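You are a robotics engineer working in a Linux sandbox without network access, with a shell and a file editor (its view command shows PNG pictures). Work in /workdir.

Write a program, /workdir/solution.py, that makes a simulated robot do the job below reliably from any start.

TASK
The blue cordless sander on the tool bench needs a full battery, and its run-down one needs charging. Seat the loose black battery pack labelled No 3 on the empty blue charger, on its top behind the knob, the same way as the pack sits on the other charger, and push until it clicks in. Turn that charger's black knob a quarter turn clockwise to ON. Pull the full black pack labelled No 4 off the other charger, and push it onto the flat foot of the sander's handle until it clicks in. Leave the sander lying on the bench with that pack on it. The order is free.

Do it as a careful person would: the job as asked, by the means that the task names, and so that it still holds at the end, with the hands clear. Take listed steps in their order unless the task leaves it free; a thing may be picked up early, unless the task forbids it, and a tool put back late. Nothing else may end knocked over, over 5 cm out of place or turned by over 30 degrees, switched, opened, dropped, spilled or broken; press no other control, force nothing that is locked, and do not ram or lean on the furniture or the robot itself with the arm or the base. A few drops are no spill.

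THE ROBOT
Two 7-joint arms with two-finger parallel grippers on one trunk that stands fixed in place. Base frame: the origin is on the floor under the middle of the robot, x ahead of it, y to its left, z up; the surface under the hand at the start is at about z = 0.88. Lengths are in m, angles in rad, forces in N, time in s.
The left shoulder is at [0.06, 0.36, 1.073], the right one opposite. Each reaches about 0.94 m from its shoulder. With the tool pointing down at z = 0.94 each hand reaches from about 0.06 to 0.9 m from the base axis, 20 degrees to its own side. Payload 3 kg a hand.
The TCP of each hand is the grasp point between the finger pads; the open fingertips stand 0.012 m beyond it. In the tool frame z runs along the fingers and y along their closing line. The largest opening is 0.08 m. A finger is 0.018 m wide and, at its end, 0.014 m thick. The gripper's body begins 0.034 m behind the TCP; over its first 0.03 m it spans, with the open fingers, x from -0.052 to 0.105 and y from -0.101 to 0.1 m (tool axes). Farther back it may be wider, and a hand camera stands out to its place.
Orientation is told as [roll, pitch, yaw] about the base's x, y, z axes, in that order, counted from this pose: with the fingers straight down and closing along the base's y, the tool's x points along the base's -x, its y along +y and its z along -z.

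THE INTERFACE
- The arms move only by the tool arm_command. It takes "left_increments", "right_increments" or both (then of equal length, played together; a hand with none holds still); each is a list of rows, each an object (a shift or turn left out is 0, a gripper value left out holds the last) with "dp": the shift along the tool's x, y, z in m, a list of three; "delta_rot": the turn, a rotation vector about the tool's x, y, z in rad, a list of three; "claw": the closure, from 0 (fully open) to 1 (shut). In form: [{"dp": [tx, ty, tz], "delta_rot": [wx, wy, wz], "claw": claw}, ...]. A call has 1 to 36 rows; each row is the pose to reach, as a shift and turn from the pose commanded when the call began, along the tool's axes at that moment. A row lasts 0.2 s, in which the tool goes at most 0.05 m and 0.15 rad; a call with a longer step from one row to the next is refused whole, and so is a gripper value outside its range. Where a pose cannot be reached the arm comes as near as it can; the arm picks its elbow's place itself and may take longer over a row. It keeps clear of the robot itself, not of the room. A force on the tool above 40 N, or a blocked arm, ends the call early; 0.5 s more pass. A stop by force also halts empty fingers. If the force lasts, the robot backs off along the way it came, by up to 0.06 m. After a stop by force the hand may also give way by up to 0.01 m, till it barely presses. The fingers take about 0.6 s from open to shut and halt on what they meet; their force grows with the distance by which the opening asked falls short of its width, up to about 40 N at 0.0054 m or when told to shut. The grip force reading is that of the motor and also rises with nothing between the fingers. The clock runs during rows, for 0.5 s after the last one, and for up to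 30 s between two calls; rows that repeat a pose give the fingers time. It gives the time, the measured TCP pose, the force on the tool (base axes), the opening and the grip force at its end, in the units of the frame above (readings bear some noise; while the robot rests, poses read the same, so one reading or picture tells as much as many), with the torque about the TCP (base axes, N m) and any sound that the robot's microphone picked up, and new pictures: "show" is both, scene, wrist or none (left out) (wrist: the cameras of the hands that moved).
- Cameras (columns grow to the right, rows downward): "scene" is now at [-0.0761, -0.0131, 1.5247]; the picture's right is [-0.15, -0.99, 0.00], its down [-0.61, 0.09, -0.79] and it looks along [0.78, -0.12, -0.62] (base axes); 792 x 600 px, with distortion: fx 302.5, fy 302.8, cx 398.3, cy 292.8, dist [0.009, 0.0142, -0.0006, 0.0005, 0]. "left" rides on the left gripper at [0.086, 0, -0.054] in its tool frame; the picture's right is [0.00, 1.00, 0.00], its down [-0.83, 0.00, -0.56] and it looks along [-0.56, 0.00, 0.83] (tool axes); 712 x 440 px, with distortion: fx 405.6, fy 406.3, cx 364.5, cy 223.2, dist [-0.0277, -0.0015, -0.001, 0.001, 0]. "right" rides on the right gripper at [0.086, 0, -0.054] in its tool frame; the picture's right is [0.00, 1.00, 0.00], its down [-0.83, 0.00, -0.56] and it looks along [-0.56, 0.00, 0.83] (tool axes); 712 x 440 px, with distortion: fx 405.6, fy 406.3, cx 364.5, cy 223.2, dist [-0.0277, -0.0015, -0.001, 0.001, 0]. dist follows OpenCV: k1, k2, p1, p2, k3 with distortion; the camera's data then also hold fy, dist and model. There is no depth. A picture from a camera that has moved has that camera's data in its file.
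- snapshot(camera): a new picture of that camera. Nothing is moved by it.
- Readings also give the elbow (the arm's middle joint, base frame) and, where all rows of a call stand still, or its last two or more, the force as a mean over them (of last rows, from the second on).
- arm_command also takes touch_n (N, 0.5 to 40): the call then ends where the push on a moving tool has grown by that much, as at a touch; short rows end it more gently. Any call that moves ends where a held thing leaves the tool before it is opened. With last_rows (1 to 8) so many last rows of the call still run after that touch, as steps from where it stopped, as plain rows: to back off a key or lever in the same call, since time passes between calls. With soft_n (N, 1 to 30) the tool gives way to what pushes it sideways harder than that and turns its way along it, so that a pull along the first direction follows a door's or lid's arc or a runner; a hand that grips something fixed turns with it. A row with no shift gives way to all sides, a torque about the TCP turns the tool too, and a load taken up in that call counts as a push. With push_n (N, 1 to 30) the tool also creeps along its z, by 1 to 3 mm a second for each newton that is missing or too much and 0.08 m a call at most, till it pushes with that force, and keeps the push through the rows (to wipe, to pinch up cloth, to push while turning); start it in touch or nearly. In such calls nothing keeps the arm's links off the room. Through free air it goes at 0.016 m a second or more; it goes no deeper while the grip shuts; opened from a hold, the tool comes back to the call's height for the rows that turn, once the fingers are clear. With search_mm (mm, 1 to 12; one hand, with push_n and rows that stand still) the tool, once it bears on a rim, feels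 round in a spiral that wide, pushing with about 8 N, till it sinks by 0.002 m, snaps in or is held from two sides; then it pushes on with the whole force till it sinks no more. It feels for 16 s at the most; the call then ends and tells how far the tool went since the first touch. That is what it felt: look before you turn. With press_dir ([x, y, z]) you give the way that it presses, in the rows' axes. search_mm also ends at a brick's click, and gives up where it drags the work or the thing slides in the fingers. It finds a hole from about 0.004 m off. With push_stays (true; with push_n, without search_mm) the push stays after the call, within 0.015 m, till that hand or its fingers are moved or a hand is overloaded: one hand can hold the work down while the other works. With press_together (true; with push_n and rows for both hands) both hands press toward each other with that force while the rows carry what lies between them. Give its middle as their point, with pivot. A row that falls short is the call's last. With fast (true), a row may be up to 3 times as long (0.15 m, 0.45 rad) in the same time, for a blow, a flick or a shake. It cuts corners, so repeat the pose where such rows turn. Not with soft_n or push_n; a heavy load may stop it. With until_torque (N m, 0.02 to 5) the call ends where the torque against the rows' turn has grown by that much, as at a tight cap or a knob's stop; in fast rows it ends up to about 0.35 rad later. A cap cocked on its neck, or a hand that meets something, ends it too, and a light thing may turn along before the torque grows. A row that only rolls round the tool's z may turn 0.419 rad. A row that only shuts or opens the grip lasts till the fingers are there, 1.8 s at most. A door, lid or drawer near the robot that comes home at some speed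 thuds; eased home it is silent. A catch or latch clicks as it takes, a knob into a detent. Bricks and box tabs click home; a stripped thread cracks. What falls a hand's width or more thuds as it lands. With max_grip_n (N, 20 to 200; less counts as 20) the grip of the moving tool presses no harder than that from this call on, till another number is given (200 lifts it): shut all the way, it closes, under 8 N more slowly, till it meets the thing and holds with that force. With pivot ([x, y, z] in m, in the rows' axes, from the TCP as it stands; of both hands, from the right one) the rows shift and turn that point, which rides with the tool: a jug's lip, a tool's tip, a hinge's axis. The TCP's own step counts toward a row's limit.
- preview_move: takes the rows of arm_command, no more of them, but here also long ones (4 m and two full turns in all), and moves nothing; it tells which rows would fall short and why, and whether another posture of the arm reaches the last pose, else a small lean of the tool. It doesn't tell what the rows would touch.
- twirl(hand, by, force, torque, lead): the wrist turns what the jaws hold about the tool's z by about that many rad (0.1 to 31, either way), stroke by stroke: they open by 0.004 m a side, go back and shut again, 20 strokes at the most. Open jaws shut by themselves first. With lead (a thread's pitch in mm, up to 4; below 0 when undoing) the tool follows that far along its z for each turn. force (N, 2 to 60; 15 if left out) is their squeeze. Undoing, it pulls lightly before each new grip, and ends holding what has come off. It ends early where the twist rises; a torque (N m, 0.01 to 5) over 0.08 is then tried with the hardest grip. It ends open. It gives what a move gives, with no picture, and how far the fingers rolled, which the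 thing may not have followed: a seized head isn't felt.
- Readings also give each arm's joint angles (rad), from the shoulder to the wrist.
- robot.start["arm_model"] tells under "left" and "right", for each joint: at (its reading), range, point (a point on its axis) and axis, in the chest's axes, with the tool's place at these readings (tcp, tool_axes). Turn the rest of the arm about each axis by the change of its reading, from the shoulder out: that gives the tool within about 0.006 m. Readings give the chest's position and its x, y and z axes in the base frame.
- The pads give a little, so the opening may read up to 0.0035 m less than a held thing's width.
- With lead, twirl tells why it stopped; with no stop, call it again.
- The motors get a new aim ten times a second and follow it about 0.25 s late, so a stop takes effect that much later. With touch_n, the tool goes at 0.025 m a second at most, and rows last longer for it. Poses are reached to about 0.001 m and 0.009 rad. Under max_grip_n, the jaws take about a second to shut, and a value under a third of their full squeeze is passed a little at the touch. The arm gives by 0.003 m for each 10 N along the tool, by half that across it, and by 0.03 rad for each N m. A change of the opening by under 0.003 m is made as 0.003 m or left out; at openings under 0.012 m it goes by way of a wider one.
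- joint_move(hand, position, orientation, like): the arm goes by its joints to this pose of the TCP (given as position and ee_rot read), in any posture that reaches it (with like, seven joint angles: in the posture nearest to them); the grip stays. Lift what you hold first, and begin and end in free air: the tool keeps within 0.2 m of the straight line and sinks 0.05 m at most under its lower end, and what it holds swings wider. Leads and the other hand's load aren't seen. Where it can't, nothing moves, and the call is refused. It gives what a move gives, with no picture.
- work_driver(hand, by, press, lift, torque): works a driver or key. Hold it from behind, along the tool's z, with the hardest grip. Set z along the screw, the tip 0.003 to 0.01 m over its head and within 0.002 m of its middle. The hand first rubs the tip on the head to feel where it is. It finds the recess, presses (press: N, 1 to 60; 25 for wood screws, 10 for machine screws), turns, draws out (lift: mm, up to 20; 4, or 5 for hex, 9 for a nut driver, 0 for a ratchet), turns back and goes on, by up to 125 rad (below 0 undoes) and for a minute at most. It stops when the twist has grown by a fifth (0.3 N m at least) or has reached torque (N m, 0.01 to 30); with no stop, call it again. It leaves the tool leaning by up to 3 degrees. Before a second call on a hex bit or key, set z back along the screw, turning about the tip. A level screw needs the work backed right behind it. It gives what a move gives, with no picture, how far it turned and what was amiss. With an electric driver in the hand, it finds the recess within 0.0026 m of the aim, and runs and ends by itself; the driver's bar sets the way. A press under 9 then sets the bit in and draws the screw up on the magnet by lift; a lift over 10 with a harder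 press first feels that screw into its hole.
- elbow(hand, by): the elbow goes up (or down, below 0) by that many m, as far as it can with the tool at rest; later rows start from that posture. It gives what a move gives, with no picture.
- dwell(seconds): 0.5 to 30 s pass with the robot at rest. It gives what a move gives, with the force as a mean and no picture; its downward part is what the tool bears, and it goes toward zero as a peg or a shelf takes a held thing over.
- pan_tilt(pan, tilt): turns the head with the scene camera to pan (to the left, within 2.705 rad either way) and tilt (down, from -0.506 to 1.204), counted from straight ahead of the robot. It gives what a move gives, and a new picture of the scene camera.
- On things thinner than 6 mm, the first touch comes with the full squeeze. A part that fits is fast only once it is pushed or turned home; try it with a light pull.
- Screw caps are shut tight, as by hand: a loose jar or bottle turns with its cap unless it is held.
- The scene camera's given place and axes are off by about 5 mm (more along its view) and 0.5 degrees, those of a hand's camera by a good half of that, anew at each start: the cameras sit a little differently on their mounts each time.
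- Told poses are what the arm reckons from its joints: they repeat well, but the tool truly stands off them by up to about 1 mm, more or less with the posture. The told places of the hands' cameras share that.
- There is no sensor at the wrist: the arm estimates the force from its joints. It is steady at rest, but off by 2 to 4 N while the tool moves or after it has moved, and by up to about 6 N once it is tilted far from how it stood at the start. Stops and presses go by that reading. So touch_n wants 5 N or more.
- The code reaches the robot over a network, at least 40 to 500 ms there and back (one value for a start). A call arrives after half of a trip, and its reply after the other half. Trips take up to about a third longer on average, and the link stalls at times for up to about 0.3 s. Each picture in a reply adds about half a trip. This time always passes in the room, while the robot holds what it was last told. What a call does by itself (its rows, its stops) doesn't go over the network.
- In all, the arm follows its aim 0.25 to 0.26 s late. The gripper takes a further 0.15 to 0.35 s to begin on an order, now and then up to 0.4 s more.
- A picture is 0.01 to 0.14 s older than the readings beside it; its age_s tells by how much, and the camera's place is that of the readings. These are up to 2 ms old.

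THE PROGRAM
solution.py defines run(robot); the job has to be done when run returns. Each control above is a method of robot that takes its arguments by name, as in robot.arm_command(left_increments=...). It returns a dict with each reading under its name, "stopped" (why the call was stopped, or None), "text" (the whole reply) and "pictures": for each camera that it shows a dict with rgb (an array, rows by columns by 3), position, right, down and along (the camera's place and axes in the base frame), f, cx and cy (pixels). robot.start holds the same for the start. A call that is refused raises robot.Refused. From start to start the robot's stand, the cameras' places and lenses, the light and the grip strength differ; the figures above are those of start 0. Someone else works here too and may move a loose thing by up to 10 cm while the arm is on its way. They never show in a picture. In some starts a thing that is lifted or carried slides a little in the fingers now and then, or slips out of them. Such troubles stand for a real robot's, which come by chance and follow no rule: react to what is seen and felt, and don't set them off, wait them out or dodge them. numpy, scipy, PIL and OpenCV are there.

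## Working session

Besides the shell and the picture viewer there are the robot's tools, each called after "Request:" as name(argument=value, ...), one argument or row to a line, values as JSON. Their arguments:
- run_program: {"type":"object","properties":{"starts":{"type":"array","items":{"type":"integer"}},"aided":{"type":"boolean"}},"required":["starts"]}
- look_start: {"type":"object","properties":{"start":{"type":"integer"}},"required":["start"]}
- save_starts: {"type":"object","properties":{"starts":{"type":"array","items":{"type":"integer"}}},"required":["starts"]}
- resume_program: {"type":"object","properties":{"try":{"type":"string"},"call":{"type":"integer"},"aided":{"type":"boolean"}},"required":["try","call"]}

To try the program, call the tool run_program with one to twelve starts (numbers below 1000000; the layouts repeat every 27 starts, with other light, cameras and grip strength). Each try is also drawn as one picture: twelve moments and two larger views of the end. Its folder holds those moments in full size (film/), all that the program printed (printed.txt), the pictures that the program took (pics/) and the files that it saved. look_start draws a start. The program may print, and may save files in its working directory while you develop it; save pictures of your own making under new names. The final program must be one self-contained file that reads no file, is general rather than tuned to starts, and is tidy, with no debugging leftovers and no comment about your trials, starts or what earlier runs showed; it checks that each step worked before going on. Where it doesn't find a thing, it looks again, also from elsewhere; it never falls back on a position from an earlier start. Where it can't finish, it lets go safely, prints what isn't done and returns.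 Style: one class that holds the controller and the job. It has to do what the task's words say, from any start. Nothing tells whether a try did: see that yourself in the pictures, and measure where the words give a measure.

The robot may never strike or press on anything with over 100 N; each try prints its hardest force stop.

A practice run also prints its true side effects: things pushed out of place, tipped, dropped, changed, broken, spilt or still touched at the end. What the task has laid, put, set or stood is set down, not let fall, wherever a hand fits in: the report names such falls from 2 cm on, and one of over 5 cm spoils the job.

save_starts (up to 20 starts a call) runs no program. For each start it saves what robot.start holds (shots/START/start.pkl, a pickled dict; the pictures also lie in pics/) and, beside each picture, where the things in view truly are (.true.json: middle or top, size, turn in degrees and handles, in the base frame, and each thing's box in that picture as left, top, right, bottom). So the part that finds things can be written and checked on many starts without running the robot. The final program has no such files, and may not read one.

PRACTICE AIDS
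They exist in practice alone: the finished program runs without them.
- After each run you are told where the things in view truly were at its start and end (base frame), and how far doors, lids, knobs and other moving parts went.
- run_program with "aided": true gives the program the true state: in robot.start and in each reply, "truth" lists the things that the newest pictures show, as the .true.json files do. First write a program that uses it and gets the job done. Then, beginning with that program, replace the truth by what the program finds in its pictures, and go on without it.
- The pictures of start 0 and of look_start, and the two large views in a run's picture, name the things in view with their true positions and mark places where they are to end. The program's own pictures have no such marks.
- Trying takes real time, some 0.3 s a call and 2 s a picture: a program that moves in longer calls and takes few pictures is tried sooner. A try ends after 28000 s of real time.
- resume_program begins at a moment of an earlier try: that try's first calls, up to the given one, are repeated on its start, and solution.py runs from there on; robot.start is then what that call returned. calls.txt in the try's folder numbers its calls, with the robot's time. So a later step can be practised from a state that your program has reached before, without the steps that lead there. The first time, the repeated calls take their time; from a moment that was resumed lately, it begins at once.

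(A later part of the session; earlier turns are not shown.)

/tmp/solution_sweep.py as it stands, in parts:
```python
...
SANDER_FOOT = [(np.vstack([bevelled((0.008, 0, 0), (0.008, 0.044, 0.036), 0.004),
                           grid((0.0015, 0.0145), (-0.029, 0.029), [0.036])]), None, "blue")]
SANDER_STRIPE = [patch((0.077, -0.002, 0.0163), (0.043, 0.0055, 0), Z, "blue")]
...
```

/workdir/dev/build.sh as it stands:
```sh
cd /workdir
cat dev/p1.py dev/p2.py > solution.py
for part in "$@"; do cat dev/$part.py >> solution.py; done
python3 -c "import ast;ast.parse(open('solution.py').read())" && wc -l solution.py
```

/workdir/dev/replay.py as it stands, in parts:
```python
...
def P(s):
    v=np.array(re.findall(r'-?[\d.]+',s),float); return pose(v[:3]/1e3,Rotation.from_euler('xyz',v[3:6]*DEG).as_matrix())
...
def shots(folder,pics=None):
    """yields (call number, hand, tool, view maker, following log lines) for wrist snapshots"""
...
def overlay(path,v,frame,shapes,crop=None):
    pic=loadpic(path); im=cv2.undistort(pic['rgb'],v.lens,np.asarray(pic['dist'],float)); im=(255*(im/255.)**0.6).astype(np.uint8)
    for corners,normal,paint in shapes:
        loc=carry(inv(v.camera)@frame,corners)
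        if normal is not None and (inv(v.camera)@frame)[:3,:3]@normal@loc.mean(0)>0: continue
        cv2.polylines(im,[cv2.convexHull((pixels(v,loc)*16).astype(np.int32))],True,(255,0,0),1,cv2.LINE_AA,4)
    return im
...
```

```bash
cd /workdir; sed -n 430,840p dev/p2.py
```

```text
    def grip_costs(self, place):
        """What it costs each hand to hold a pack that rests at this place by each grasp."""
        costs = np.full((len(SIDES), len(GRASPS)), np.inf)
        seated = [name for name in CHARGERS if near(place, self.things[name] @ CHARGER_SEAT, 0.004, 30 * DEG)]
        for k, grasp in enumerate(GRASPS):
            tool = place @ grasp.tool
            if tool[2, 2] < -0.6 and (grasp.central or not seated):
                gap = min(self.clearance(carry(tool @ shift(z=-back), GRIPPER_POINTS), self.pack) for back in (0, STANDOFF))
                if gap > 0.003:
                    costs[:, k] = [awkwardness(hand, tool) + grasp.cost + max(0, 2 - 100 * gap) for hand in SIDES]
        for name in seated:
            costs[[hand != self.hand_for[name] for hand in SIDES]] = np.inf
        return costs.ravel()

    def plan(self, goals):
        """The first step (hand, grasp, place) of the easiest way to bring the pack to one of the goals, or None.

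        The goals come as (cost, pose). On the way the pack may be set down and gripped anew.
        """
        start = self.things[self.pack]
        places = [start, *self.free_places(), *(goal for _, goal in goals)]
        grips = list(product(SIDES, GRASPS))
        plain = np.array([self.grip_costs(place) for place in places])
        middles = np.array(places)[:, :3, 3]
        carrying = 5 + 4 * norm(middles[:, None] - middles, axis=2)
        while True:
            costs = plain.copy()
            for where, hand, grasp, cost in self.setbacks:
                grip = [pair[0] == hand and pair[1] is grasp for pair in grips].index(True)
                costs[[near(place, where, 0.01, 5 * DEG) for place in places], grip] += cost
            steps = (costs[:, None] + costs).min(2) + carrying
            to_go = np.concatenate([np.full(len(places) - len(goals), np.inf), [cost for cost, _ in goals]])
            for _ in range(4):
                to_go = np.minimum(to_go, (steps + to_go).min(1))
            if to_go[0] == np.inf:
                return None
            index = (steps[0] + to_go).argmin()
            grip = (costs[0] + costs[index]).argmin()
            hand, grasp = grips[grip]
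            way = [start @ grasp.tool @ shift(z=-STANDOFF), start @ grasp.tool]
            if not self.reaches(hand, *way):
                self.setbacks.append((start, hand, grasp, np.inf))
            elif not self.reaches(hand, *way, places[index] @ grasp.tool):
                self.setbacks.append((places[index], hand, grasp, np.inf))
            else:
                return hand, grasp, places[index]

    def pick_up(self, hand, grasp):
        """Grips and lifts the pack if it still lies where it was; otherwise finds it again."""
        planned = self.things[self.pack]
        before = planned @ grasp.tool @ shift(z=-STANDOFF)
        view = self.look(hand, before)
        score, seen = fit_pack([view], planned)
        if view.camera[2, 2] > -0.5 and near(seen, planned, 0.01, 12 * DEG):
            seen = planned  # a level view is only good enough to confirm it
        if not self.accept_pack((score, seen)):
            self.find_pack()
        if not near(self.things[self.pack], planned, 0.015, 10 * DEG):
            return False
        if not self.at(hand, before) and not self.travel(hand, before):
            self.setbacks.append((planned, hand, grasp, np.inf))
            self.park(hand)
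            return False
        tool = self.things[self.pack] @ grasp.tool
        if self.move(hand, tool @ shift(z=-0.055)) and self.feel_to(hand, tool) and self.grip(hand, grasp.width):
            self.carrier, self.grasp, self.taken_from = hand, grasp, self.things[self.pack]
            self.held = inv(grasp.tool)
            if self.move(hand, turned(self.tool(hand), z=0.025), step=0.003) and self.well_held():
                return True
        self.setbacks.append((planned, hand, grasp, 1))
        self.recover(hand)
        return False

    def well_held(self):
        """Measures how the pack sits between the fingers; tells whether it is there and has hardly slid."""
        hand, met = self.carrier, 0.0
        if self.grips(hand, self.grasp.width):
            met, held = fit_held_pack(self.view(hand), self.tool(hand), self.held)
            self.held = held if met > 0.5 else self.held
        self.things[self.pack] = self.tool(hand) @ self.held
        return met > 0.5 and near(self.held, inv(self.grasp.tool), 0.01, 12 * DEG)

    def hover(self, place):
        """Brings the held pack to just above a place, allowing for how it sits in the fingers."""
        hand, above = self.carrier, turned(place, z=HOVER)
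        for _ in range(5):
            goal = above @ inv(self.held)
            close = near(self.tool(hand), goal, 0.03, 20 * DEG)
            free = self.move(hand, goal, step=0.01) if close else self.cross(hand, goal)
            if not self.well_held() or not free:
                return False
            if near(self.things[self.pack], above, 0.0015, 1.5 * DEG):
                break
        return near(self.things[self.pack], above, 0.005, 4 * DEG)

    def lower(self):
        """Lets the held pack down until it rests, then lets go of it."""
        hand = self.carrier
        for attempt in range(3):
            pack = self.things[self.pack] = self.tool(hand) @ self.held
            height = carry(pack, PACK_CORNERS)[:, 2].min() - self.support(pack[:3, 3])[2]
            if not self.grips(hand, self.grasp.width) or attempt and height < 0.004:
                break
            self.move(hand, turned(self.tool(hand), z=-max(height, 0) - 0.02), step=0.002, touch_n=7)
        self.let_go(hand)

    def put_down(self):
        """Frees the hand of the pack: on the spot if there is room under it, else where it was taken."""
        self.set_claw(self.carrier, 1.0)  # a stop may have halted fingers that are empty
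        below = carry(self.resting(self.tool(self.carrier) @ self.held), PACK_POINTS)
        if self.grips(self.carrier, self.grasp.width) and self.clearance(below, self.pack) < -0.002:
            self.hover(self.taken_from)
        self.lower()

    def recover(self, hand):
        """After a step with the pack that failed, frees the hand and finds the pack again."""
        if self.carrier:
            self.put_down()
        else:
            self.let_go(hand)
        self.find_pack()

    def set_down(self, place):
        if self.hover(place):
            self.lower()
            self.things[self.pack] = place
        else:
            self.setbacks.append((place, self.carrier, self.grasp, 1))
            self.recover(self.carrier)

    def seat(self, place):
        """Pushes the held pack onto the charger; tells whether it clicked in."""
        hand = self.carrier
        for x, y in SEAT_TRIES:
            if not self.hover(turned(place, x, y)):
                break
            self.move(hand, turned(place, x, y, 0.005) @ inv(self.held), step=0.005)
            if self.grips(hand, self.grasp.width) and self.press(hand, -Z, 0.04):
                self.things[self.pack] = place
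                self.let_go(hand)
                return True
        self.recover(hand)
        return False

    def drag_pack(self):
        """Draws a pack that can't be gripped where it lies into the open, with the fingertips on its top."""
        pack = self.things[self.pack]
        hand = nearest_hand(pack[:3, 3])
        least = min(0.003, self.clearance(carry(pack, PACK_POINTS), "bench", self.pack) - 0.003)
        top = np.array([*pack[:2, 3], carry(pack, PACK_CORNERS)[:, 2].max() + 0.012])
        ways = [(spot - pack[:3, 3]) * axes * part
                for spot, axes, part in product(self.spots(), (X + Y, X), (0.25, 0.5, 0.75, 1))]
        tools = sorted((tool_pose(top, yaw=yaw) for yaw in ALL_YAWS[::3]), key=lambda tool: awkwardness(hand, tool))
        for way, tool in product(sorted(ways, key=norm), tools[:6]):
            points = np.vstack([carry(pack, PACK_POINTS), carry(tool, HAND_POINTS)])
            end = self.resting(levelled(turned(pack, *way)))
            if all(self.clearance(points + way * part, "bench", self.pack) > least for part in np.linspace(0, 1, 12)) \
                    and self.clearance(carry(end, PACK_POINTS), "bench", self.pack) > 0.03:
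                self.set_claw(hand, 1.0)
                self.travel(hand, turned(tool, z=0.03))
                self.move(hand, turned(tool, z=-0.04), step=0.003, touch_n=8)
                self.move(hand, turned(self.tool(hand), *way), step=0.005, push_n=12)
                self.move(hand, turned(self.tool(hand), z=STANDOFF), step=0.02)
                self.set_claw(hand, 0.0)
                self.things[self.pack] = end
                return self.find_pack()
        raise RuntimeError(f"{self.pack} can't be gripped where it lies")

    def take_towards(self, goals):
        """Picks the pack up for the next step of its way to one of the goals; gives that step's place, or None."""
        step = self.plan(goals)
        if step is None:
            return self.drag_pack()
        return step[2] if self.pick_up(*step[:2]) else None

    # ------------------------------------------------------------ handling the sander

    def sander_stays(self, hand):
        """Tells whether the hand's camera shows the sander where it is believed to lie."""
        frame, met = fit_pose([self.view(hand)], SANDER_FOOT + SANDER_STRIPE, self.things["sander"], 0.012)
        return met > 0.4 and near(frame, self.things["sander"], 0.008, 5 * DEG)

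    def grip_handle(self, hand):
        """Grips the sander's handle, making sure at each stage that it is still there; tells whether it holds."""
        planned = self.things["sander"]
        view = self.look(hand, planned @ HANDLE_GRASP @ shift(z=-0.1))
        if not self.refit_sander(view, planned) or not near(self.things["sander"], planned, 0.012, 8 * DEG):
            return False
        tool = self.things["sander"] @ HANDLE_GRASP
        self.set_claw(hand, 0.2)
        if not self.move(hand, tool @ shift(z=-0.06)) or not self.sander_stays(hand):
            return False
        touched = not self.feel_to(hand, tool)
        if not touched and not self.sander_stays(hand):
            return False
        if self.home is None:
            self.home = self.things["sander"]
        return not touched and self.grip(hand, HANDLE_WIDTH)

    def hold_sander(self, hand):
        for _ in range(4):
            if self.grip_handle(hand):
                self.holder = hand
                return
            self.let_go(hand, 0.2)
            self.set_claw(hand, 0.0)
            self.find_sander()
        raise RuntimeError("the sander's handle can't be gripped")

    def slide_way(self, hand, start, goal, points, *without):
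        """The tool's poses on the shortest way along which the sander clears everything, or None."""
        first, last = start @ HANDLE_GRASP, goal @ HANDLE_GRASP
        tools = between(hand, first, last, step=0.01, turn=0.04)
        least = min(0.01, *(self.clearance(carry(frame, points), "bench", "sander", *without) - 0.002 for frame in (start, goal)))
        for offset in sorted(grid(*[np.arange(-0.09, 0.1, 0.03)] * 2, [0]), key=norm):
            way = [turned(tool, *offset * np.sin(np.pi * k / len(tools))) for k, tool in enumerate(tools, 1)]
            if all(self.clearance(carry(tool @ inv(HANDLE_GRASP), points), "bench", "sander", *without) > least
                   for tool in way):
                return way
        return None

    def slide_sander(self, goal, points, *without):
        hand, start = self.holder, self.things["sander"]
        way = self.slide_way(hand, start, goal, points, *without)
        if way is None:
            raise RuntimeError("there is no room to slide the sander")
        offset = inv(start @ HANDLE_GRASP) @ self.tool(hand)
        for first in range(0, len(way), 36):
            done = self.command(hand, increments(self.tool(hand), [tool @ offset for tool in way[first:first + 36]]))
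            self.things["sander"] = self.tool(hand) @ inv(HANDLE_GRASP @ offset)
            if not done or not self.grips(hand, HANDLE_WIDTH):
                raise RuntimeError("the sander does not come along")

    def work_places(self, hand):
        """Where the pack may lie, with costs, for one hand to slide the sander up to it and the other to push."""
        sander, side = self.things["sander"], SIDES[hand]
        charger = min((self.things[name] for name in CHARGERS), key=lambda frame: apart(frame, sander)[0])
        places = []
        for x, y, yaw in grid((-0.15, -0.18), (0.04, 0.08, 0.12, 0.16), (60, 75, 90)):
            goal = charger @ shift(x, side * y, SANDER_HEIGHT - CHARGER_HEIGHT, rz=side * yaw * DEG)
            pack = goal @ SANDER_SEAT
            gaps = [self.clearance(carry(goal @ shift(x=x), SANDER_POINTS), "bench", "sander", self.pack) for x in (0, 0.03)]
            gaps += [self.clearance(carry(pack, PACK_POINTS), "bench", self.pack),
                     self.clearance(carry(pushing(pack), GRIPPER_POINTS), "sander", self.pack)]
            cost = awkwardness(hand, goal @ HANDLE_GRASP) + awkwardness(OTHER[hand], pushing(pack))
            if min(gaps) > 0.012:
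                places.append((cost + 10 * apart(goal, sander)[0] + max(0, 2 - 100 * min(gaps)), pack))
        return places

    def measure_gap(self, hand):
        """Measures the lying pack and the sander's foot in one view, so that their errors cancel."""
        pack = self.things[self.pack]
        view = self.look(hand, looking_at(carry(pack, (0, 0, -0.01)) + 0.035 * Z, 0.2, heading(-pack[:3, 2]), -5 * DEG))
        if not self.accept_pack(fit_pack([view], pack)):
            return False
        hide(view, carry(self.things[self.pack], PACK_CORNERS))
        return self.refit_sander(view, self.things["sander"])

    def line_up(self, hand, offset):
        """Moves the held sander until its foot faces the pack across a small gap."""
        for _ in range(5):
            if not self.measure_gap(hand):
                return False
            sander, goal = self.things["sander"], self.things[self.pack] @ inv(SANDER_SEAT) @ shift(0.008, offset)
            miss = inv(goal) @ sander
            if abs(miss[0, 3]) < 0.003 and abs(miss[1, 3]) < 0.001 and apart(goal, sander)[1] < 1.5 * DEG:
                break
            self.move(self.holder, goal @ inv(sander) @ self.tool(self.holder), step=0.004, turn=0.03)
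            self.things["sander"] = goal
        return True

    def push_on(self, hand):
        """Pushes the lying pack against the foot with the fingertips; tells whether it clicked in."""
        pack = self.things[self.pack]
        way = -pack[:3, 2]
        start = turned(pushing(pack), *-0.012 * way)
        self.set_claw(hand, 0.5)
        self.travel(hand, turned(start, z=0.05))
        clicked = self.feel_to(hand, start) and self.press(hand, way, 0.06)
        self.move(hand, start, turned(start, z=0.06), step=0.02)
        self.set_claw(hand, 0.0)
        self.things[self.pack] = self.things["sander"] @ SANDER_SEAT
        return clicked

    def join(self, hand):
        """Slides the held sander up to the lying pack, which this hand pushes on; tells whether it clicked in."""
        self.slide_sander(self.things[self.pack] @ inv(SANDER_SEAT) @ shift(x=0.03), SANDER_POINTS)
        for offset in FOOT_TRIES:
            if not self.line_up(hand, offset):
                return False
            if self.push_on(hand):
                return True
        return False

    def return_sander(self, fitted):
        """Slides the held sander back to where it lay, and lets go of it."""
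        hand = self.holder
        self.park(OTHER[hand])
        if fitted:
            self.slide_sander(self.home, np.vstack([SANDER_POINTS, carry(SANDER_SEAT, PACK_POINTS)]), self.pack)
            self.things[self.pack] = self.things["sander"] @ SANDER_SEAT
        else:
            self.slide_sander(self.things["sander"] @ shift(x=0.02), SANDER_POINTS)
            self.slide_sander(self.home, SANDER_POINTS)
        self.home = None
        self.let_go(hand, 0.2)
        self.set_claw(hand, 0.0)

    # ------------------------------------------------------------ the steps

    def charge_pack(self):
        self.pack, seat = "pack No 3", self.things["empty charger"] @ CHARGER_SEAT
        self.find_pack()
        for _ in range(12):
            place = self.take_towards([(0, seat)])
            if place is seat:
                if self.seat(seat):
                    return
            elif place is not None:
                self.set_down(place)
        raise RuntimeError("the pack does not click in")

    def switch_on(self):
        charger, hand = self.things["empty charger"], self.hand_for["empty charger"]
        for attempt in range(4):
            view = self.look(hand, charger @ looking_at(KNOB_TOP * Z, 0.19, (15, -15)[attempt // 2] * DEG, 17 * DEG))
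            angle, contrast = knob_angle(view, charger)
            if contrast < 0.25:
                continue
            if abs(wrap(angle - KNOB_ON)) < 12 * DEG:
                return
            tool = charger @ tool_pose((0, 0, KNOB_TOP - 0.001), yaw=angle)
            self.set_claw(hand, 0.5)
            self.travel(hand, turned(tool, z=0.04))
            if self.feel_to(hand, tool):
                self.set_claw(hand, 1.0)
                self.move(hand, turned(tool, rz=wrap(KNOB_ON - angle) - 5 * DEG), turn=0.08, until_torque=0.8)
            self.let_go(hand, 0.5)
            self.set_claw(hand, 0.0)
        raise RuntimeError("the knob does not point to ON")

    def lay_pack(self, holder):
        """Takes the full pack off its charger and turns it onto its side, where the sander can be slid up to it."""
        for _ in range(16):
            goals = self.work_places(holder)
            if any(near(self.things[self.pack], goal, 0.015, 8 * DEG) for _, goal in goals):
                return
            place = self.take_towards(goals)
            if place is not None:
                self.set_down(place)
        raise RuntimeError("the pack can't be laid before the sander")

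    def pack_on_sander(self):
        self.find_sander()
        self.find_pack()
        return near(self.things[self.pack], self.things["sander"] @ SANDER_SEAT, 0.02, 10 * DEG)

    def fit_sander(self):
        self.pack = "pack No 4"
        for _ in range(4):
            fitted = self.pack_on_sander()
            holder = nearest_hand(self.things["sander"][:3, 3])
            if self.home is not None:
                self.hold_sander(holder)
            elif fitted:
                return
            else:
                self.lay_pack(holder)
                self.hold_sander(holder)
                fitted = self.join(OTHER[holder])
            self.return_sander(fitted)
        raise RuntimeError("the pack does not hold on the sander")

    def free_hands(self):
        """Sets down what is held, opens the fingers and takes the hands aside."""
        if self.carrier:
            self.put_down()
        if self.holder:
            self.let_go(self.holder, 0.2)
        for hand in sorted(SIDES, key=lambda hand: self.tool(hand)[2, 3]):
            self.park(hand)
            self.set_claw(hand, 0.0)

    def succeeds(self, step):
        try:
            step()
        except (RuntimeError, self.robot.Refused) as trouble:
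            print(f"{step.__name__}: {trouble}")
            return False
        return True

    def achieve(self, step):
        """Tries a step a few times, each time anew with free hands; tells whether it is done."""
        for _ in range(3):
            if self.succeeds(step):
                return True
            self.succeeds(self.free_hands)
        return False

    def run(self):
        steps = {"pack No 3 onto the empty charger": self.charge_pack,
                 "that charger's knob to ON": self.switch_on,
                 "pack No 4 onto the sander": self.fit_sander}
        surveyed = self.achieve(self.survey)
        undone = [name for name, step in steps.items() if not (surveyed and self.achieve(step))]
        self.succeeds(self.free_hands)
        print("Not done: " + "; ".join(undone) if undone else "The job is done.")


def run(robot):
    BatterySwap(robot).run()
```

```bash
cd /workdir; cat dev/trace.py dev/x5.py dev/t18.py dev/replay.py dev/keep.sh dev/lg.sh dev/ed.py
```

```text
# ================================================================ DEV TRACE (not part of the final program)
import warnings as _w; _w.filterwarnings("ignore", "Gimbal")
_SEEN = set()
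import time as _time, traceback as _tb, functools as _ft
_LOG = open("log.txt", "w", buffering=1)
_DEPTH = [0]
_N = [0]
def _log(*a): print(" " * _DEPTH[0], *a, file=_LOG)
def _f(x):
    if isinstance(x, np.ndarray) and x.shape == (4, 4):
        return "<%.1f %.1f %.1f|%.1f %.1f %.1f>" % (*(x[:3, 3] * 1e3), *(Rotation.from_matrix(x[:3, :3]).as_euler("xyz") / DEG))
    if isinstance(x, np.ndarray): return str(np.round(x, 4).tolist()) if x.size < 12 else "arr"
    if isinstance(x, (float, np.floating)): return "%.3f" % x
    if isinstance(x, SimpleNamespace): return "G%d" % [g is x for g in GRASPS].index(True) if hasattr(x, "central") else "view"
    if isinstance(x, (tuple, list)): return "(" + ",".join(map(_f, x)) + ")" if len(x) < 6 else "[%d]" % len(x)
    return str(x)[:60]
class _Tap:
    def __init__(s, robot): s.robot = robot; s.start = robot.start; s.Refused = robot.Refused
    def __getattr__(s, name):
        fn = getattr(s.robot, name)
        def call(**kw):
            _N[0] += 1
            r = fn(**kw)
            hands = [h for h in SIDES if h + "_increments" in kw or kw.get("hand") == h]
            opts = {k: v for k, v in kw.items() if not k.endswith("_increments")}
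            line = "#%d %s %s" % (_N[0], name[:4], opts or "")
            if name == "preview_move": line += " " + r["text"][:150].replace("\n", " ")
            else:
                for h in hands:
                    line += " %s n%d t%.0f p%s r%s F%s o%.1f" % (h[0], len(kw.get(h + "_increments", [])), r["time_s"], np.round(np.array(r[h + "_position"]) * 1e3, 1).tolist(), np.round(np.array(r[h + "_ee_rot"]) / DEG, 1).tolist(), r[h + "_force"], r[h + "_opening"] * 1e3) + " q" + str(np.round(np.array(r[h + "_joint angles"]) / DEG).astype(int).tolist())
                if r.get("stopped"): line += " STOP " + str(r["stopped"]).replace("stopped in ", "").replace("the force on the tool changed by as much as was asked", "TOUCH")[:90]
                line += " ".join(" !" + l[:140] for l in r["text"].split("\n") if l.strip() and not l.startswith(("stops so far", "time_s", "left_", "right_", "chest", "head ", "left joints", "right joints")) and name != "snapshot" and not (r.get("stopped") and str(r["stopped"])[:30] in l))
            for t in r.get("truth", []) if name in ("snapshot", "pan_tilt") else []:
                if t["name"] in ("battery pack", "cordless sander"):
                    c = t["centre"]
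                    if t["name"][0] == "c":
                        a = (t["yaw"] + 90) * DEG; c = np.array(c) - shift(rz=a)[:3, :3] @ (0.112, 0.05, 0)
                    item = " T%s(%.1f %.1f %.1f y%.1f t%.1f)" % (t["name"][0], *(np.array(c) * 1e3), t["yaw"] + (90 if t["name"][0] == "c" else 0), t["tilt"])
                    if item not in _SEEN: line += item.replace(".0", ""); _SEEN.add(item)
                
            _log(line.replace(", ", ","))
            return r
        return call
def _wrap(owner, name, enter):
    fn = owner[name] if isinstance(owner, dict) else getattr(owner, name)
    @_ft.wraps(fn)
    def g(*a, **k):
        args = ",".join(_f(x) for x in a if not isinstance(x, BatterySwap))
        if enter: _log(">" + name, args); _DEPTH[0] += 1
        t = _time.process_time()
        try: r = fn(*a, **k)
        except Exception as e:
            _log("EXC in", name, repr(e)); raise
        finally:
            if enter: _DEPTH[0] -= 1
        extra = ""
        if name in ("accept_pack", "well_held"): extra = _f(a[0].things.get(a[0].pack)) + (" held " + _f(a[0].held) if name == "well_held" else "")
        if name == "refit_sander": extra = _f(a[0].things.get("sander"))
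        if name == "calibrate": extra = _f(a[0].things[a[2]]) + _f(a[0].mounts[a[1]]) + _f(a[0].casts[a[1]])
        if r is not None or extra: _log("=" + name, _f(r), extra, "%.1fs" % (_time.process_time() - t) if _time.process_time() - t > 1.5 else "")
        return r
    if isinstance(owner, dict): owner[name] = g
    else: setattr(owner, name, g)
for _n in ("fit_pack", "identify_pack", "fit_held_pack", "knob_angle", "search", "search_leaning_pack"):
    _wrap(globals(), _n, False)
for _n in ("accept_pack", "refit_sander", "well_held", "plan", "sander_stays"): _wrap(BatterySwap, _n, False)
_fit_pose = fit_pose
def fit_pose(views, shapes, frame, *a, **k):
    r = _fit_pose(views, shapes, frame, *a, **k)
    if shapes[0] is SANDER_FOOT[0]: _log("=fit_sander_edges", _f(frame), "->", _f(r))
    return r
for _n in ("survey calibrate find_chargers find_sander find_pack pick_up recover hover set_down seat press hold_sander slide_sander line_up push_on "
           "charge_pack switch_on lay_pack fit_sander join return_sander pack_on_sander put_down drag_pack free_hands let_go").split():
    if hasattr(BatterySwap, _n): _wrap(BatterySwap, _n, True)
_run = run
def run(robot):
    try: _run(_Tap(robot))
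    except Exception:
        _log(_tb.format_exc()); print(_tb.format_exc().strip().split("\n")[-1])


# ================================================================ DEV: staged misses and a displaced sander
def _staged(robot):
    global SEAT_TRIES, FOOT_TRIES
    job = BatterySwap(robot)
    job.survey()
    layout = int(round((job.things["empty charger"][1, 3] + 0.065) / 0.05))
    SEAT_TRIES = [[(0.007, 0)], [(0, 0.007)], [(-0.005, -0.005)]][layout] + SEAT_TRIES
    FOOT_TRIES = ((0.009, -0.009, 0.006)[layout], *FOOT_TRIES)
    job.charge_pack(); job.switch_on()
    job.pack = "pack No 4"; job.lay_pack("right")
    old = job.things["sander"]
    x, y, yaw = [(-0.06, -0.07, 18), (0.03, 0.09, -15), (-0.095, 0.0, -15)][layout]
    _log("SCENE", x, y, yaw)
    job.hold_sander("right")
    job.slide_sander(turned(old @ shift(.112, .05), x, y, rz=yaw * DEG) @ shift(-.112, -.05), SANDER_POINTS)
    job.let_go("right", 0.2); job.set_claw("right", 0.0); job.park("right")
    job.things["sander"], job.home = old, None
    _log("RELEASED")
    job.hold_sander("right")
    job.return_sander(job.join("left"))
    print(job.achieve(job.fit_sander))
    job.free_hands()
def run(robot):
    try: _staged(_Tap(robot))
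    except Exception:
        _log(_tb.format_exc()); print(_tb.format_exc().strip().split("\n")[-1])
import sys; sys.path.insert(0,'dev')
from replay import *
from PIL import Image
rng=np.random.default_rng(0); ims=[]
for s in (17,19,13,23):
  for n,f,tool,make,lines in shots('data/r21/s%d'%s):
    if 'sander_stays True' in lines[2]:
        v=make(); fr=P(re.findall(r'<.*?>',lines[1])[0])
        res=[]
        for dx in (-.1,-.08,-.06,-.045,-.03,-.02,.02,.03,.045,.06,.08,.1):
            pr=fr@shift(dx,rng.normal()*0.002,rz=rng.normal()*0.02)
            g,met=fit_pose([v],SANDER_FOOT+SANDER_STRIPE,pr,0.012)
            res.append('%.2f%s'%(met,'*' if near(g,pr,0.008,5*DEG) else ' '))
        print(s,n,int(tool[2,3]*1e3),' '.join(res))
        if s in (17,13): ims.append(overlay(f,v,fr,SANDER_FOOT+SANDER_STRIPE))
Image.fromarray(np.vstack([np.hstack(ims[:2]),np.hstack(ims[2:4])])).save('/tmp/a.png')
import sys,re,glob,warnings; sys.path.insert(0,'dev'); sys.path.insert(0,'.'); warnings.filterwarnings('ignore')
from util import loadpic
from solution import *
def P(s):
    v=np.array(re.findall(r'-?[\d.]+',s),float); return pose(v[:3]/1e3,Rotation.from_euler('xyz',v[3:6]*DEG).as_matrix())
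def F(x): return "<%.1f %.1f %.1f|%.1f %.1f %.1f>" % (*(x[:3, 3] * 1e3), *(Rotation.from_matrix(x[:3, :3]).as_euler("xyz") / DEG))
def shots(folder,pics=None):
    """yields (call number, hand, tool, view maker, following log lines) for wrist snapshots"""
    lines=open(folder+'/log.txt').read().split('\n'); files=[f for f in sorted(glob.glob((pics or folder)+'/*.png')) if '/000_' not in f]
    mounts={}; tools={}; op={}; k=0; hand=None
    for i,l in enumerate(lines):
        if '>calibrate' in l: hand=l.split()[1].split(',')[0]
        if '=calibrate' in l: m=re.findall(r'<.*?>',l); mounts[hand]=P(m[1]),float(l.split('>')[-1].split()[0])
        m=re.search(r' ([lr]) n\d+ t\d+ p(\[.*?\]) r(\[.*?\]).* o([\d.]+)',l)
        if m: h={'l':'left','r':'right'}[m[1]]; tools[h]=tool_pose(np.array(eval(m[2]))/1e3,*np.array(eval(m[3]))*DEG); op[h]=float(m[4])/1e3
        m=re.match(r' *#(\d+) (snap|pan_)',l)
        if m:
            f=files[k]; k+=1; h=f.split('_')[-1][:-4]
            if h in mounts:
                def make(f=f,h=h,t=tools[h],o=op[h],mt=mounts[h]):
                    v=make_view(loadpic(f),mt[1]); v.camera=v.camera@mt[0]
                    for s in (1,-1): hide(v,carry(t,finger_points(o,s)))
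                    return v
                yield int(m[1]),f,tools[h],make,lines[i:i+12]
def overlay(path,v,frame,shapes,crop=None):
    pic=loadpic(path); im=cv2.undistort(pic['rgb'],v.lens,np.asarray(pic['dist'],float)); im=(255*(im/255.)**0.6).astype(np.uint8)
    for corners,normal,paint in shapes:
        loc=carry(inv(v.camera)@frame,corners)
        if normal is not None and (inv(v.camera)@frame)[:3,:3]@normal@loc.mean(0)>0: continue
        cv2.polylines(im,[cv2.convexHull((pixels(v,loc)*16).astype(np.int32))],True,(255,0,0),1,cv2.LINE_AA,4)
    return im
def packviews():
    import pickle
    for it in pickle.load(open('/tmp/packviews.pkl','rb')):
        v=SimpleNamespace(**vars(it[-1])); v.paints={k:a.astype(np.float32) for k,a in v.paints.items()}; v.shown=v.shown.astype(np.float32); yield (*it[:-1],v)
# usage: keep.sh 021  -> copies logs+pics to data/r21 and prints events
cd /workdir; r=$1; for d in runs/${r}_start*; do s=${d##*start}; mkdir -p data/r${r#0}/s$s; cp $d/log.txt $d/pics/* data/r${r#0}/s$s/; done; python3 dev/ev.py $r ${2:-500}
# usage: lg.sh run from to [width]   (hides plain free moves unless ALL=1)
f=/workdir/runs/$1/log.txt
if [ -n "$ALL" ]; then sed -n "${2:-1},${3:-9999}p" $f; else sed -n "${2:-1},${3:-9999}p" $f | awk '!/^ *#[0-9]+ (arm_|prev)/ || /STOP|!|short/'; fi | sed -e "s/{'camera': '\(.\)[a-z]*'}/\1/" | cut -c1-${4:-190}
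class Ed:
    def __init__(s,path): s.path=path; s.p=open(path).read()
    def __call__(s,a,b):
        assert s.p.count(a)==1,(s.p.count(a),a)
        s.p=s.p.replace(a,b); open(s.path,'w').write(s.p)
    def block(s,start,end,new):
        i=s.p.index(start); j=s.p.index(end,i+1)
        s.p=s.p[:i]+new+s.p[j:]; open(s.path,'w').write(s.p)
```

```bash
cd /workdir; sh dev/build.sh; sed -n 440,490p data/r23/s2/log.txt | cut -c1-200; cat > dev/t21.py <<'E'
import sys; sys.path.insert(0,'dev')
from replay import *
from PIL import Image
ims=[]
for n,f,tool,make,lines in shots('data/r23/s2'):
    if 'sander_stays' in lines[2]:
        print(n,f,lines[1].strip(),lines[2].strip())
        if 'False' in lines[2]:
            v=make(); fr,g=[P(x) for x in re.findall(r'<.*?>',lines[1])]
            ims.append(np.hstack([overlay(f,v,fr,SANDER_FOOT+SANDER_STRIPE),overlay(f,v,g,SANDER_FOOT+SANDER_STRIPE)]))
Image.fromarray(np.vstack(ims[:2])).save('/tmp/a.png')
E
python3 dev/t21.py
```

```text
1273 solution.py
     #253 snap {'camera': 'right'} Tb(382 -105 946 y-166 t90)
     =fit_held_pack (1.000,<0.5 -0.9 7.8|90.2 -0.1 179.6>)  
     =well_held True <382.9 -105.6 945.0|-89.9 0.1 14.7> held <0.5 -0.9 7.8|90.2 -0.1 179.6> 
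    =hover True  
    #254 arm_ {'touch_n': 7} r n20 t495 p[383.6,-105.0,922.7] r[-0.1,0.0,14.4] F[0.2,-0.3,-4.3] o59.5 q[79,-11,-42,153,-13,36,33] STOP row 18 (right hand): TOUCH; the commanded pose now lies on the ro
    >let_go right
     #255 arm_  r n1 t496 p[382.8,-104.8,922.4] r[-0.1,-0.1,14.4] F[-0.4,1.5,-0.2] o80.0 q[79,-11,-42,153,-13,36,33]
     #256 arm_  r n4 t498 p[382.4,-105.0,998.4] r[-0.1,-0.1,14.4] F[-1.4,1.1,-0.3] o80.0 q[74,-22,-36,149,-17,50,37]
  >hold_sander right
   #257 arm_  r n20 t502 p[493.0,-267.0,1018.8] r[0.0,-0.4,143.5] F[-0.2,0.9,0.6] o80.0 q[87,-43,-69,139,-44,67,-98]
   #258 arm_  r n5 t504 p[511.2,-294.8,1022.4] r[-0.1,-0.4,165.1] F[-0.3,0.1,0.7] o80.0 q[89,-48,-72,136,-48,71,-121]
   #259 snap {'camera': 'right'} Tb(382 -106 916 y-166 t90)
   =fit_sander_edges <454.0 -277.7 915.4|0.0 0.0 -15.0> -> (<454.8 -276.6 915.7|0.0 0.0 -15.5>,0.662)
   =refit_sander True <454.8 -276.6 915.4|0.0 0.0 -15.5> 
   #260 arm_  r n1 t505 p[511.2,-294.7,1022.4] r[0.0,-0.4,165.0] F[-0.2,0.4,1.0] o64.0 q[89,-48,-72,136,-48,71,-121]
   #261 arm_  r n1 t506 p[511.9,-294.4,983.6] r[0.3,0.2,164.6] F[-0.5,-1.8,1.2] o64.0 q[91,-47,-78,138,-52,66,-119]
   #262 snap {'camera': 'right'}
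   =fit_sander_edges <454.8 -276.6 915.4|0.0 0.0 -15.5> -> (<454.5 -276.6 915.2|0.0 0.0 -15.5>,0.687)
   =sander_stays True  
   #263 arm_ {'touch_n': 8} r n13 t510 p[510.9,-294.5,923.3] r[-0.1,0.0,164.5] F[-0.6,-1.5,0.1] o64.0 q[96,-45,-89,141,-57,58,-116]
   #264 snap {'camera': 'right'}
   =fit_sander_edges <454.8 -276.6 915.4|0.0 0.0 -15.5> -> (<457.4 -267.0 914.8|0.0 0.0 -21.1>,0.364)
   =sander_stays False  
   >let_go right,0.200
    #265 arm_  r n1 t511 p[510.8,-294.6,923.4] r[-0.2,0.0,164.5] F[-0.4,-1.5,0.1] o64.0 q[96,-45,-89,141,-57,58,-116]
    #266 arm_  r n4 t512 p[510.7,-294.1,998.5] r[-0.2,0.1,164.5] F[-0.1,-0.3,0.4] o64.0 q[90,-47,-75,138,-50,67,-120]
   #267 arm_  r n1 t513 p[510.5,-294.0,998.4] r[-0.2,0.0,164.5] F[-0.6,-0.3,0.7] o80.0 q[90,-47,-76,138,-50,67,-120]
   >find_sander 
    #268 arm_  r n19 t518 p[511.1,-300.9,1103.1] r[-0.2,9.9,59.7] F[0.1,0.4,0.7] o80.0 q[73,-25,-55,127,-27,79,-30]
    #269 snap {'camera': 'right'}
    =search ((0.891,<452.8 -262.6 915.4|0.0 0.0 -20.0>))  
    =fit_sander_edges <452.8 -262.6 915.4|0.0 0.0 -20.0> -> (<454.5 -277.9 917.9|0.0 0.0 -15.0>,0.485)
    =refit_sander True <454.5 -277.9 915.4|0.0 0.0 -15.0> 
   #270 arm_  r n19 t523 p[511.0,-294.2,1023.1] r[0.2,-0.1,165.0] F[0.0,0.4,0.2] o80.0 q[89,-48,-72,136,-48,71,-120]
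   #271 snap {'camera': 'right'}
   =fit_sander_edges <454.5 -277.9 915.4|0.0 0.0 -15.0> -> (<454.6 -276.6 915.5|0.0 0.0 -15.6>,0.677)
   =refit_sander True <454.6 -276.6 915.4|0.0 0.0 -15.6> 
   #272 arm_  r n1 t524 p[510.9,-294.3,1023.1] r[0.3,-0.1,164.9] F[-0.2,0.2,0.5] o64.0 q[89,-48,-72,136,-48,71,-120]
   #273 arm_  r n1 t525 p[510.9,-294.1,984.3] r[-0.2,-0.2,164.9] F[-0.3,0.7,0.4] o64.0 q[91,-48,-78,138,-52,67,-119]
   #274 snap {'camera': 'right'}
   =fit_sander_edges <454.6 -276.6 915.4|0.0 0.0 -15.6> -> (<454.6 -276.6 915.2|0.0 0.0 -15.6>,0.687)
   =sander_stays True  
   #275 arm_ {'touch_n': 8} r n13 t528 p[510.9,-294.7,923.1] r[0.2,0.0,164.4] F[-1.6,1.2,-1.2] o64.0 q[96,-46,-89,141,-58,58,-116]
   #276 snap {'camera': 'right'}
   =fit_sander_edges <454.6 -276.6 915.4|0.0 0.0 -15.6> -> (<457.6 -267.1 914.8|0.0 0.0 -21.0>,0.409)
   =sander_stays False  
   >let_go right,0.200
    #277 arm_  r n1 t529 p[510.8,-294.8,923.1] r[0.2,0.0,164.4] F[-1.7,1.3,-1.4] o64.0 q[96,-46,-89,141,-58,58,-116]
    #278 arm_  r n4 t531 p[510.7,-294.8,997.6] r[0.1,0.2,164.3] F[-0.5,0.3,-0.9] o64.0 q[90,-47,-76,138,-51,68,-119]
   #279 arm_  r n1 t532 p[510.5,-294.6,997.7] r[0.1,0.2,164.4] F[-1.1,0.6,-0.4] o80.0 q[90,-47,-76,138,-51,68,-119]
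   >find_sander 
152 data/r23/s2/181_right.png =fit_sander_edges <417.0 -390.2 915.4|0.0 0.0 -0.5> -> (<417.1 -389.9 915.2|0.0 0.0 -0.6>,0.685) =sander_stays True
154 data/r23/s2/183_right.png =fit_sander_edges <417.0 -390.2 915.4|0.0 0.0 -0.5> -> (<417.9 -391.0 916.4|0.0 0.0 0.0>,0.629) =sander_stays True
176 data/r23/s2/207_right.png =fit_sander_edges <439.3 -271.9 915.4|0.0 0.0 -15.5> -> (<439.3 -272.0 915.6|0.0 0.0 -15.6>,0.651) =sander_stays True
178 data/r23/s2/210_right.png =fit_sander_edges <439.3 -271.9 915.4|0.0 0.0 -15.5> -> (<439.5 -272.9 916.1|0.0 0.0 -15.0>,0.629) =sander_stays True
262 data/r23/s2/301_right.png =fit_sander_edges <454.8 -276.6 915.4|0.0 0.0 -15.5> -> (<454.5 -276.6 915.2|0.0 0.0 -15.5>,0.687) =sander_stays True
264 data/r23/s2/303_right.png =fit_sander_edges <454.8 -276.6 915.4|0.0 0.0 -15.5> -> (<457.4 -267.0 914.8|0.0 0.0 -21.1>,0.364) =sander_stays False
274 data/r23/s2/313_right.png =fit_sander_edges <454.6 -276.6 915.4|0.0 0.0 -15.6> -> (<454.6 -276.6 915.2|0.0 0.0 -15.6>,0.687) =sander_stays True
276 data/r23/s2/315_right.png =fit_sander_edges <454.6 -276.6 915.4|0.0 0.0 -15.6> -> (<457.6 -267.1 914.8|0.0 0.0 -21.0>,0.409) =sander_stays False
286 data/r23/s2/326_right.png =fit_sander_edges <454.8 -276.4 915.4|0.0 0.0 -15.5> -> (<454.8 -276.5 915.4|0.0 0.0 -15.6>,0.664) =sander_stays True
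288 data/r23/s2/328_right.png =fit_sander_edges <454.8 -276.4 915.4|0.0 0.0 -15.5> -> (<455.2 -277.6 916.3|0.0 0.0 -15.0>,0.629) =sander_stays True
367 data/r23/s2/412_right.png =fit_sander_edges <470.8 -281.8 915.4|0.0 0.0 -16.6> -> (<470.8 -281.7 915.5|0.0 0.0 -16.7>,0.673) =sander_stays True
369 data/r23/s2/414_right.png =fit_sander_edges <470.8 -281.8 915.4|0.0 0.0 -16.6> -> (<473.9 -272.6 914.8|0.0 0.0 -22.3>,0.400) =sander_stays False
379 data/r23/s2/424_right.png =fit_sander_edges <470.9 -281.9 915.4|0.0 0.0 -16.6> -> (<470.7 -281.8 915.6|0.0 0.0 -16.7>,0.671) =sander_stays True
381 data/r23/s2/426_right.png =fit_sander_edges <470.9 -281.9 915.4|0.0 0.0 -16.6> -> (<471.2 -282.6 916.2|0.0 0.0 -16.2>,0.629) =sander_stays True
```

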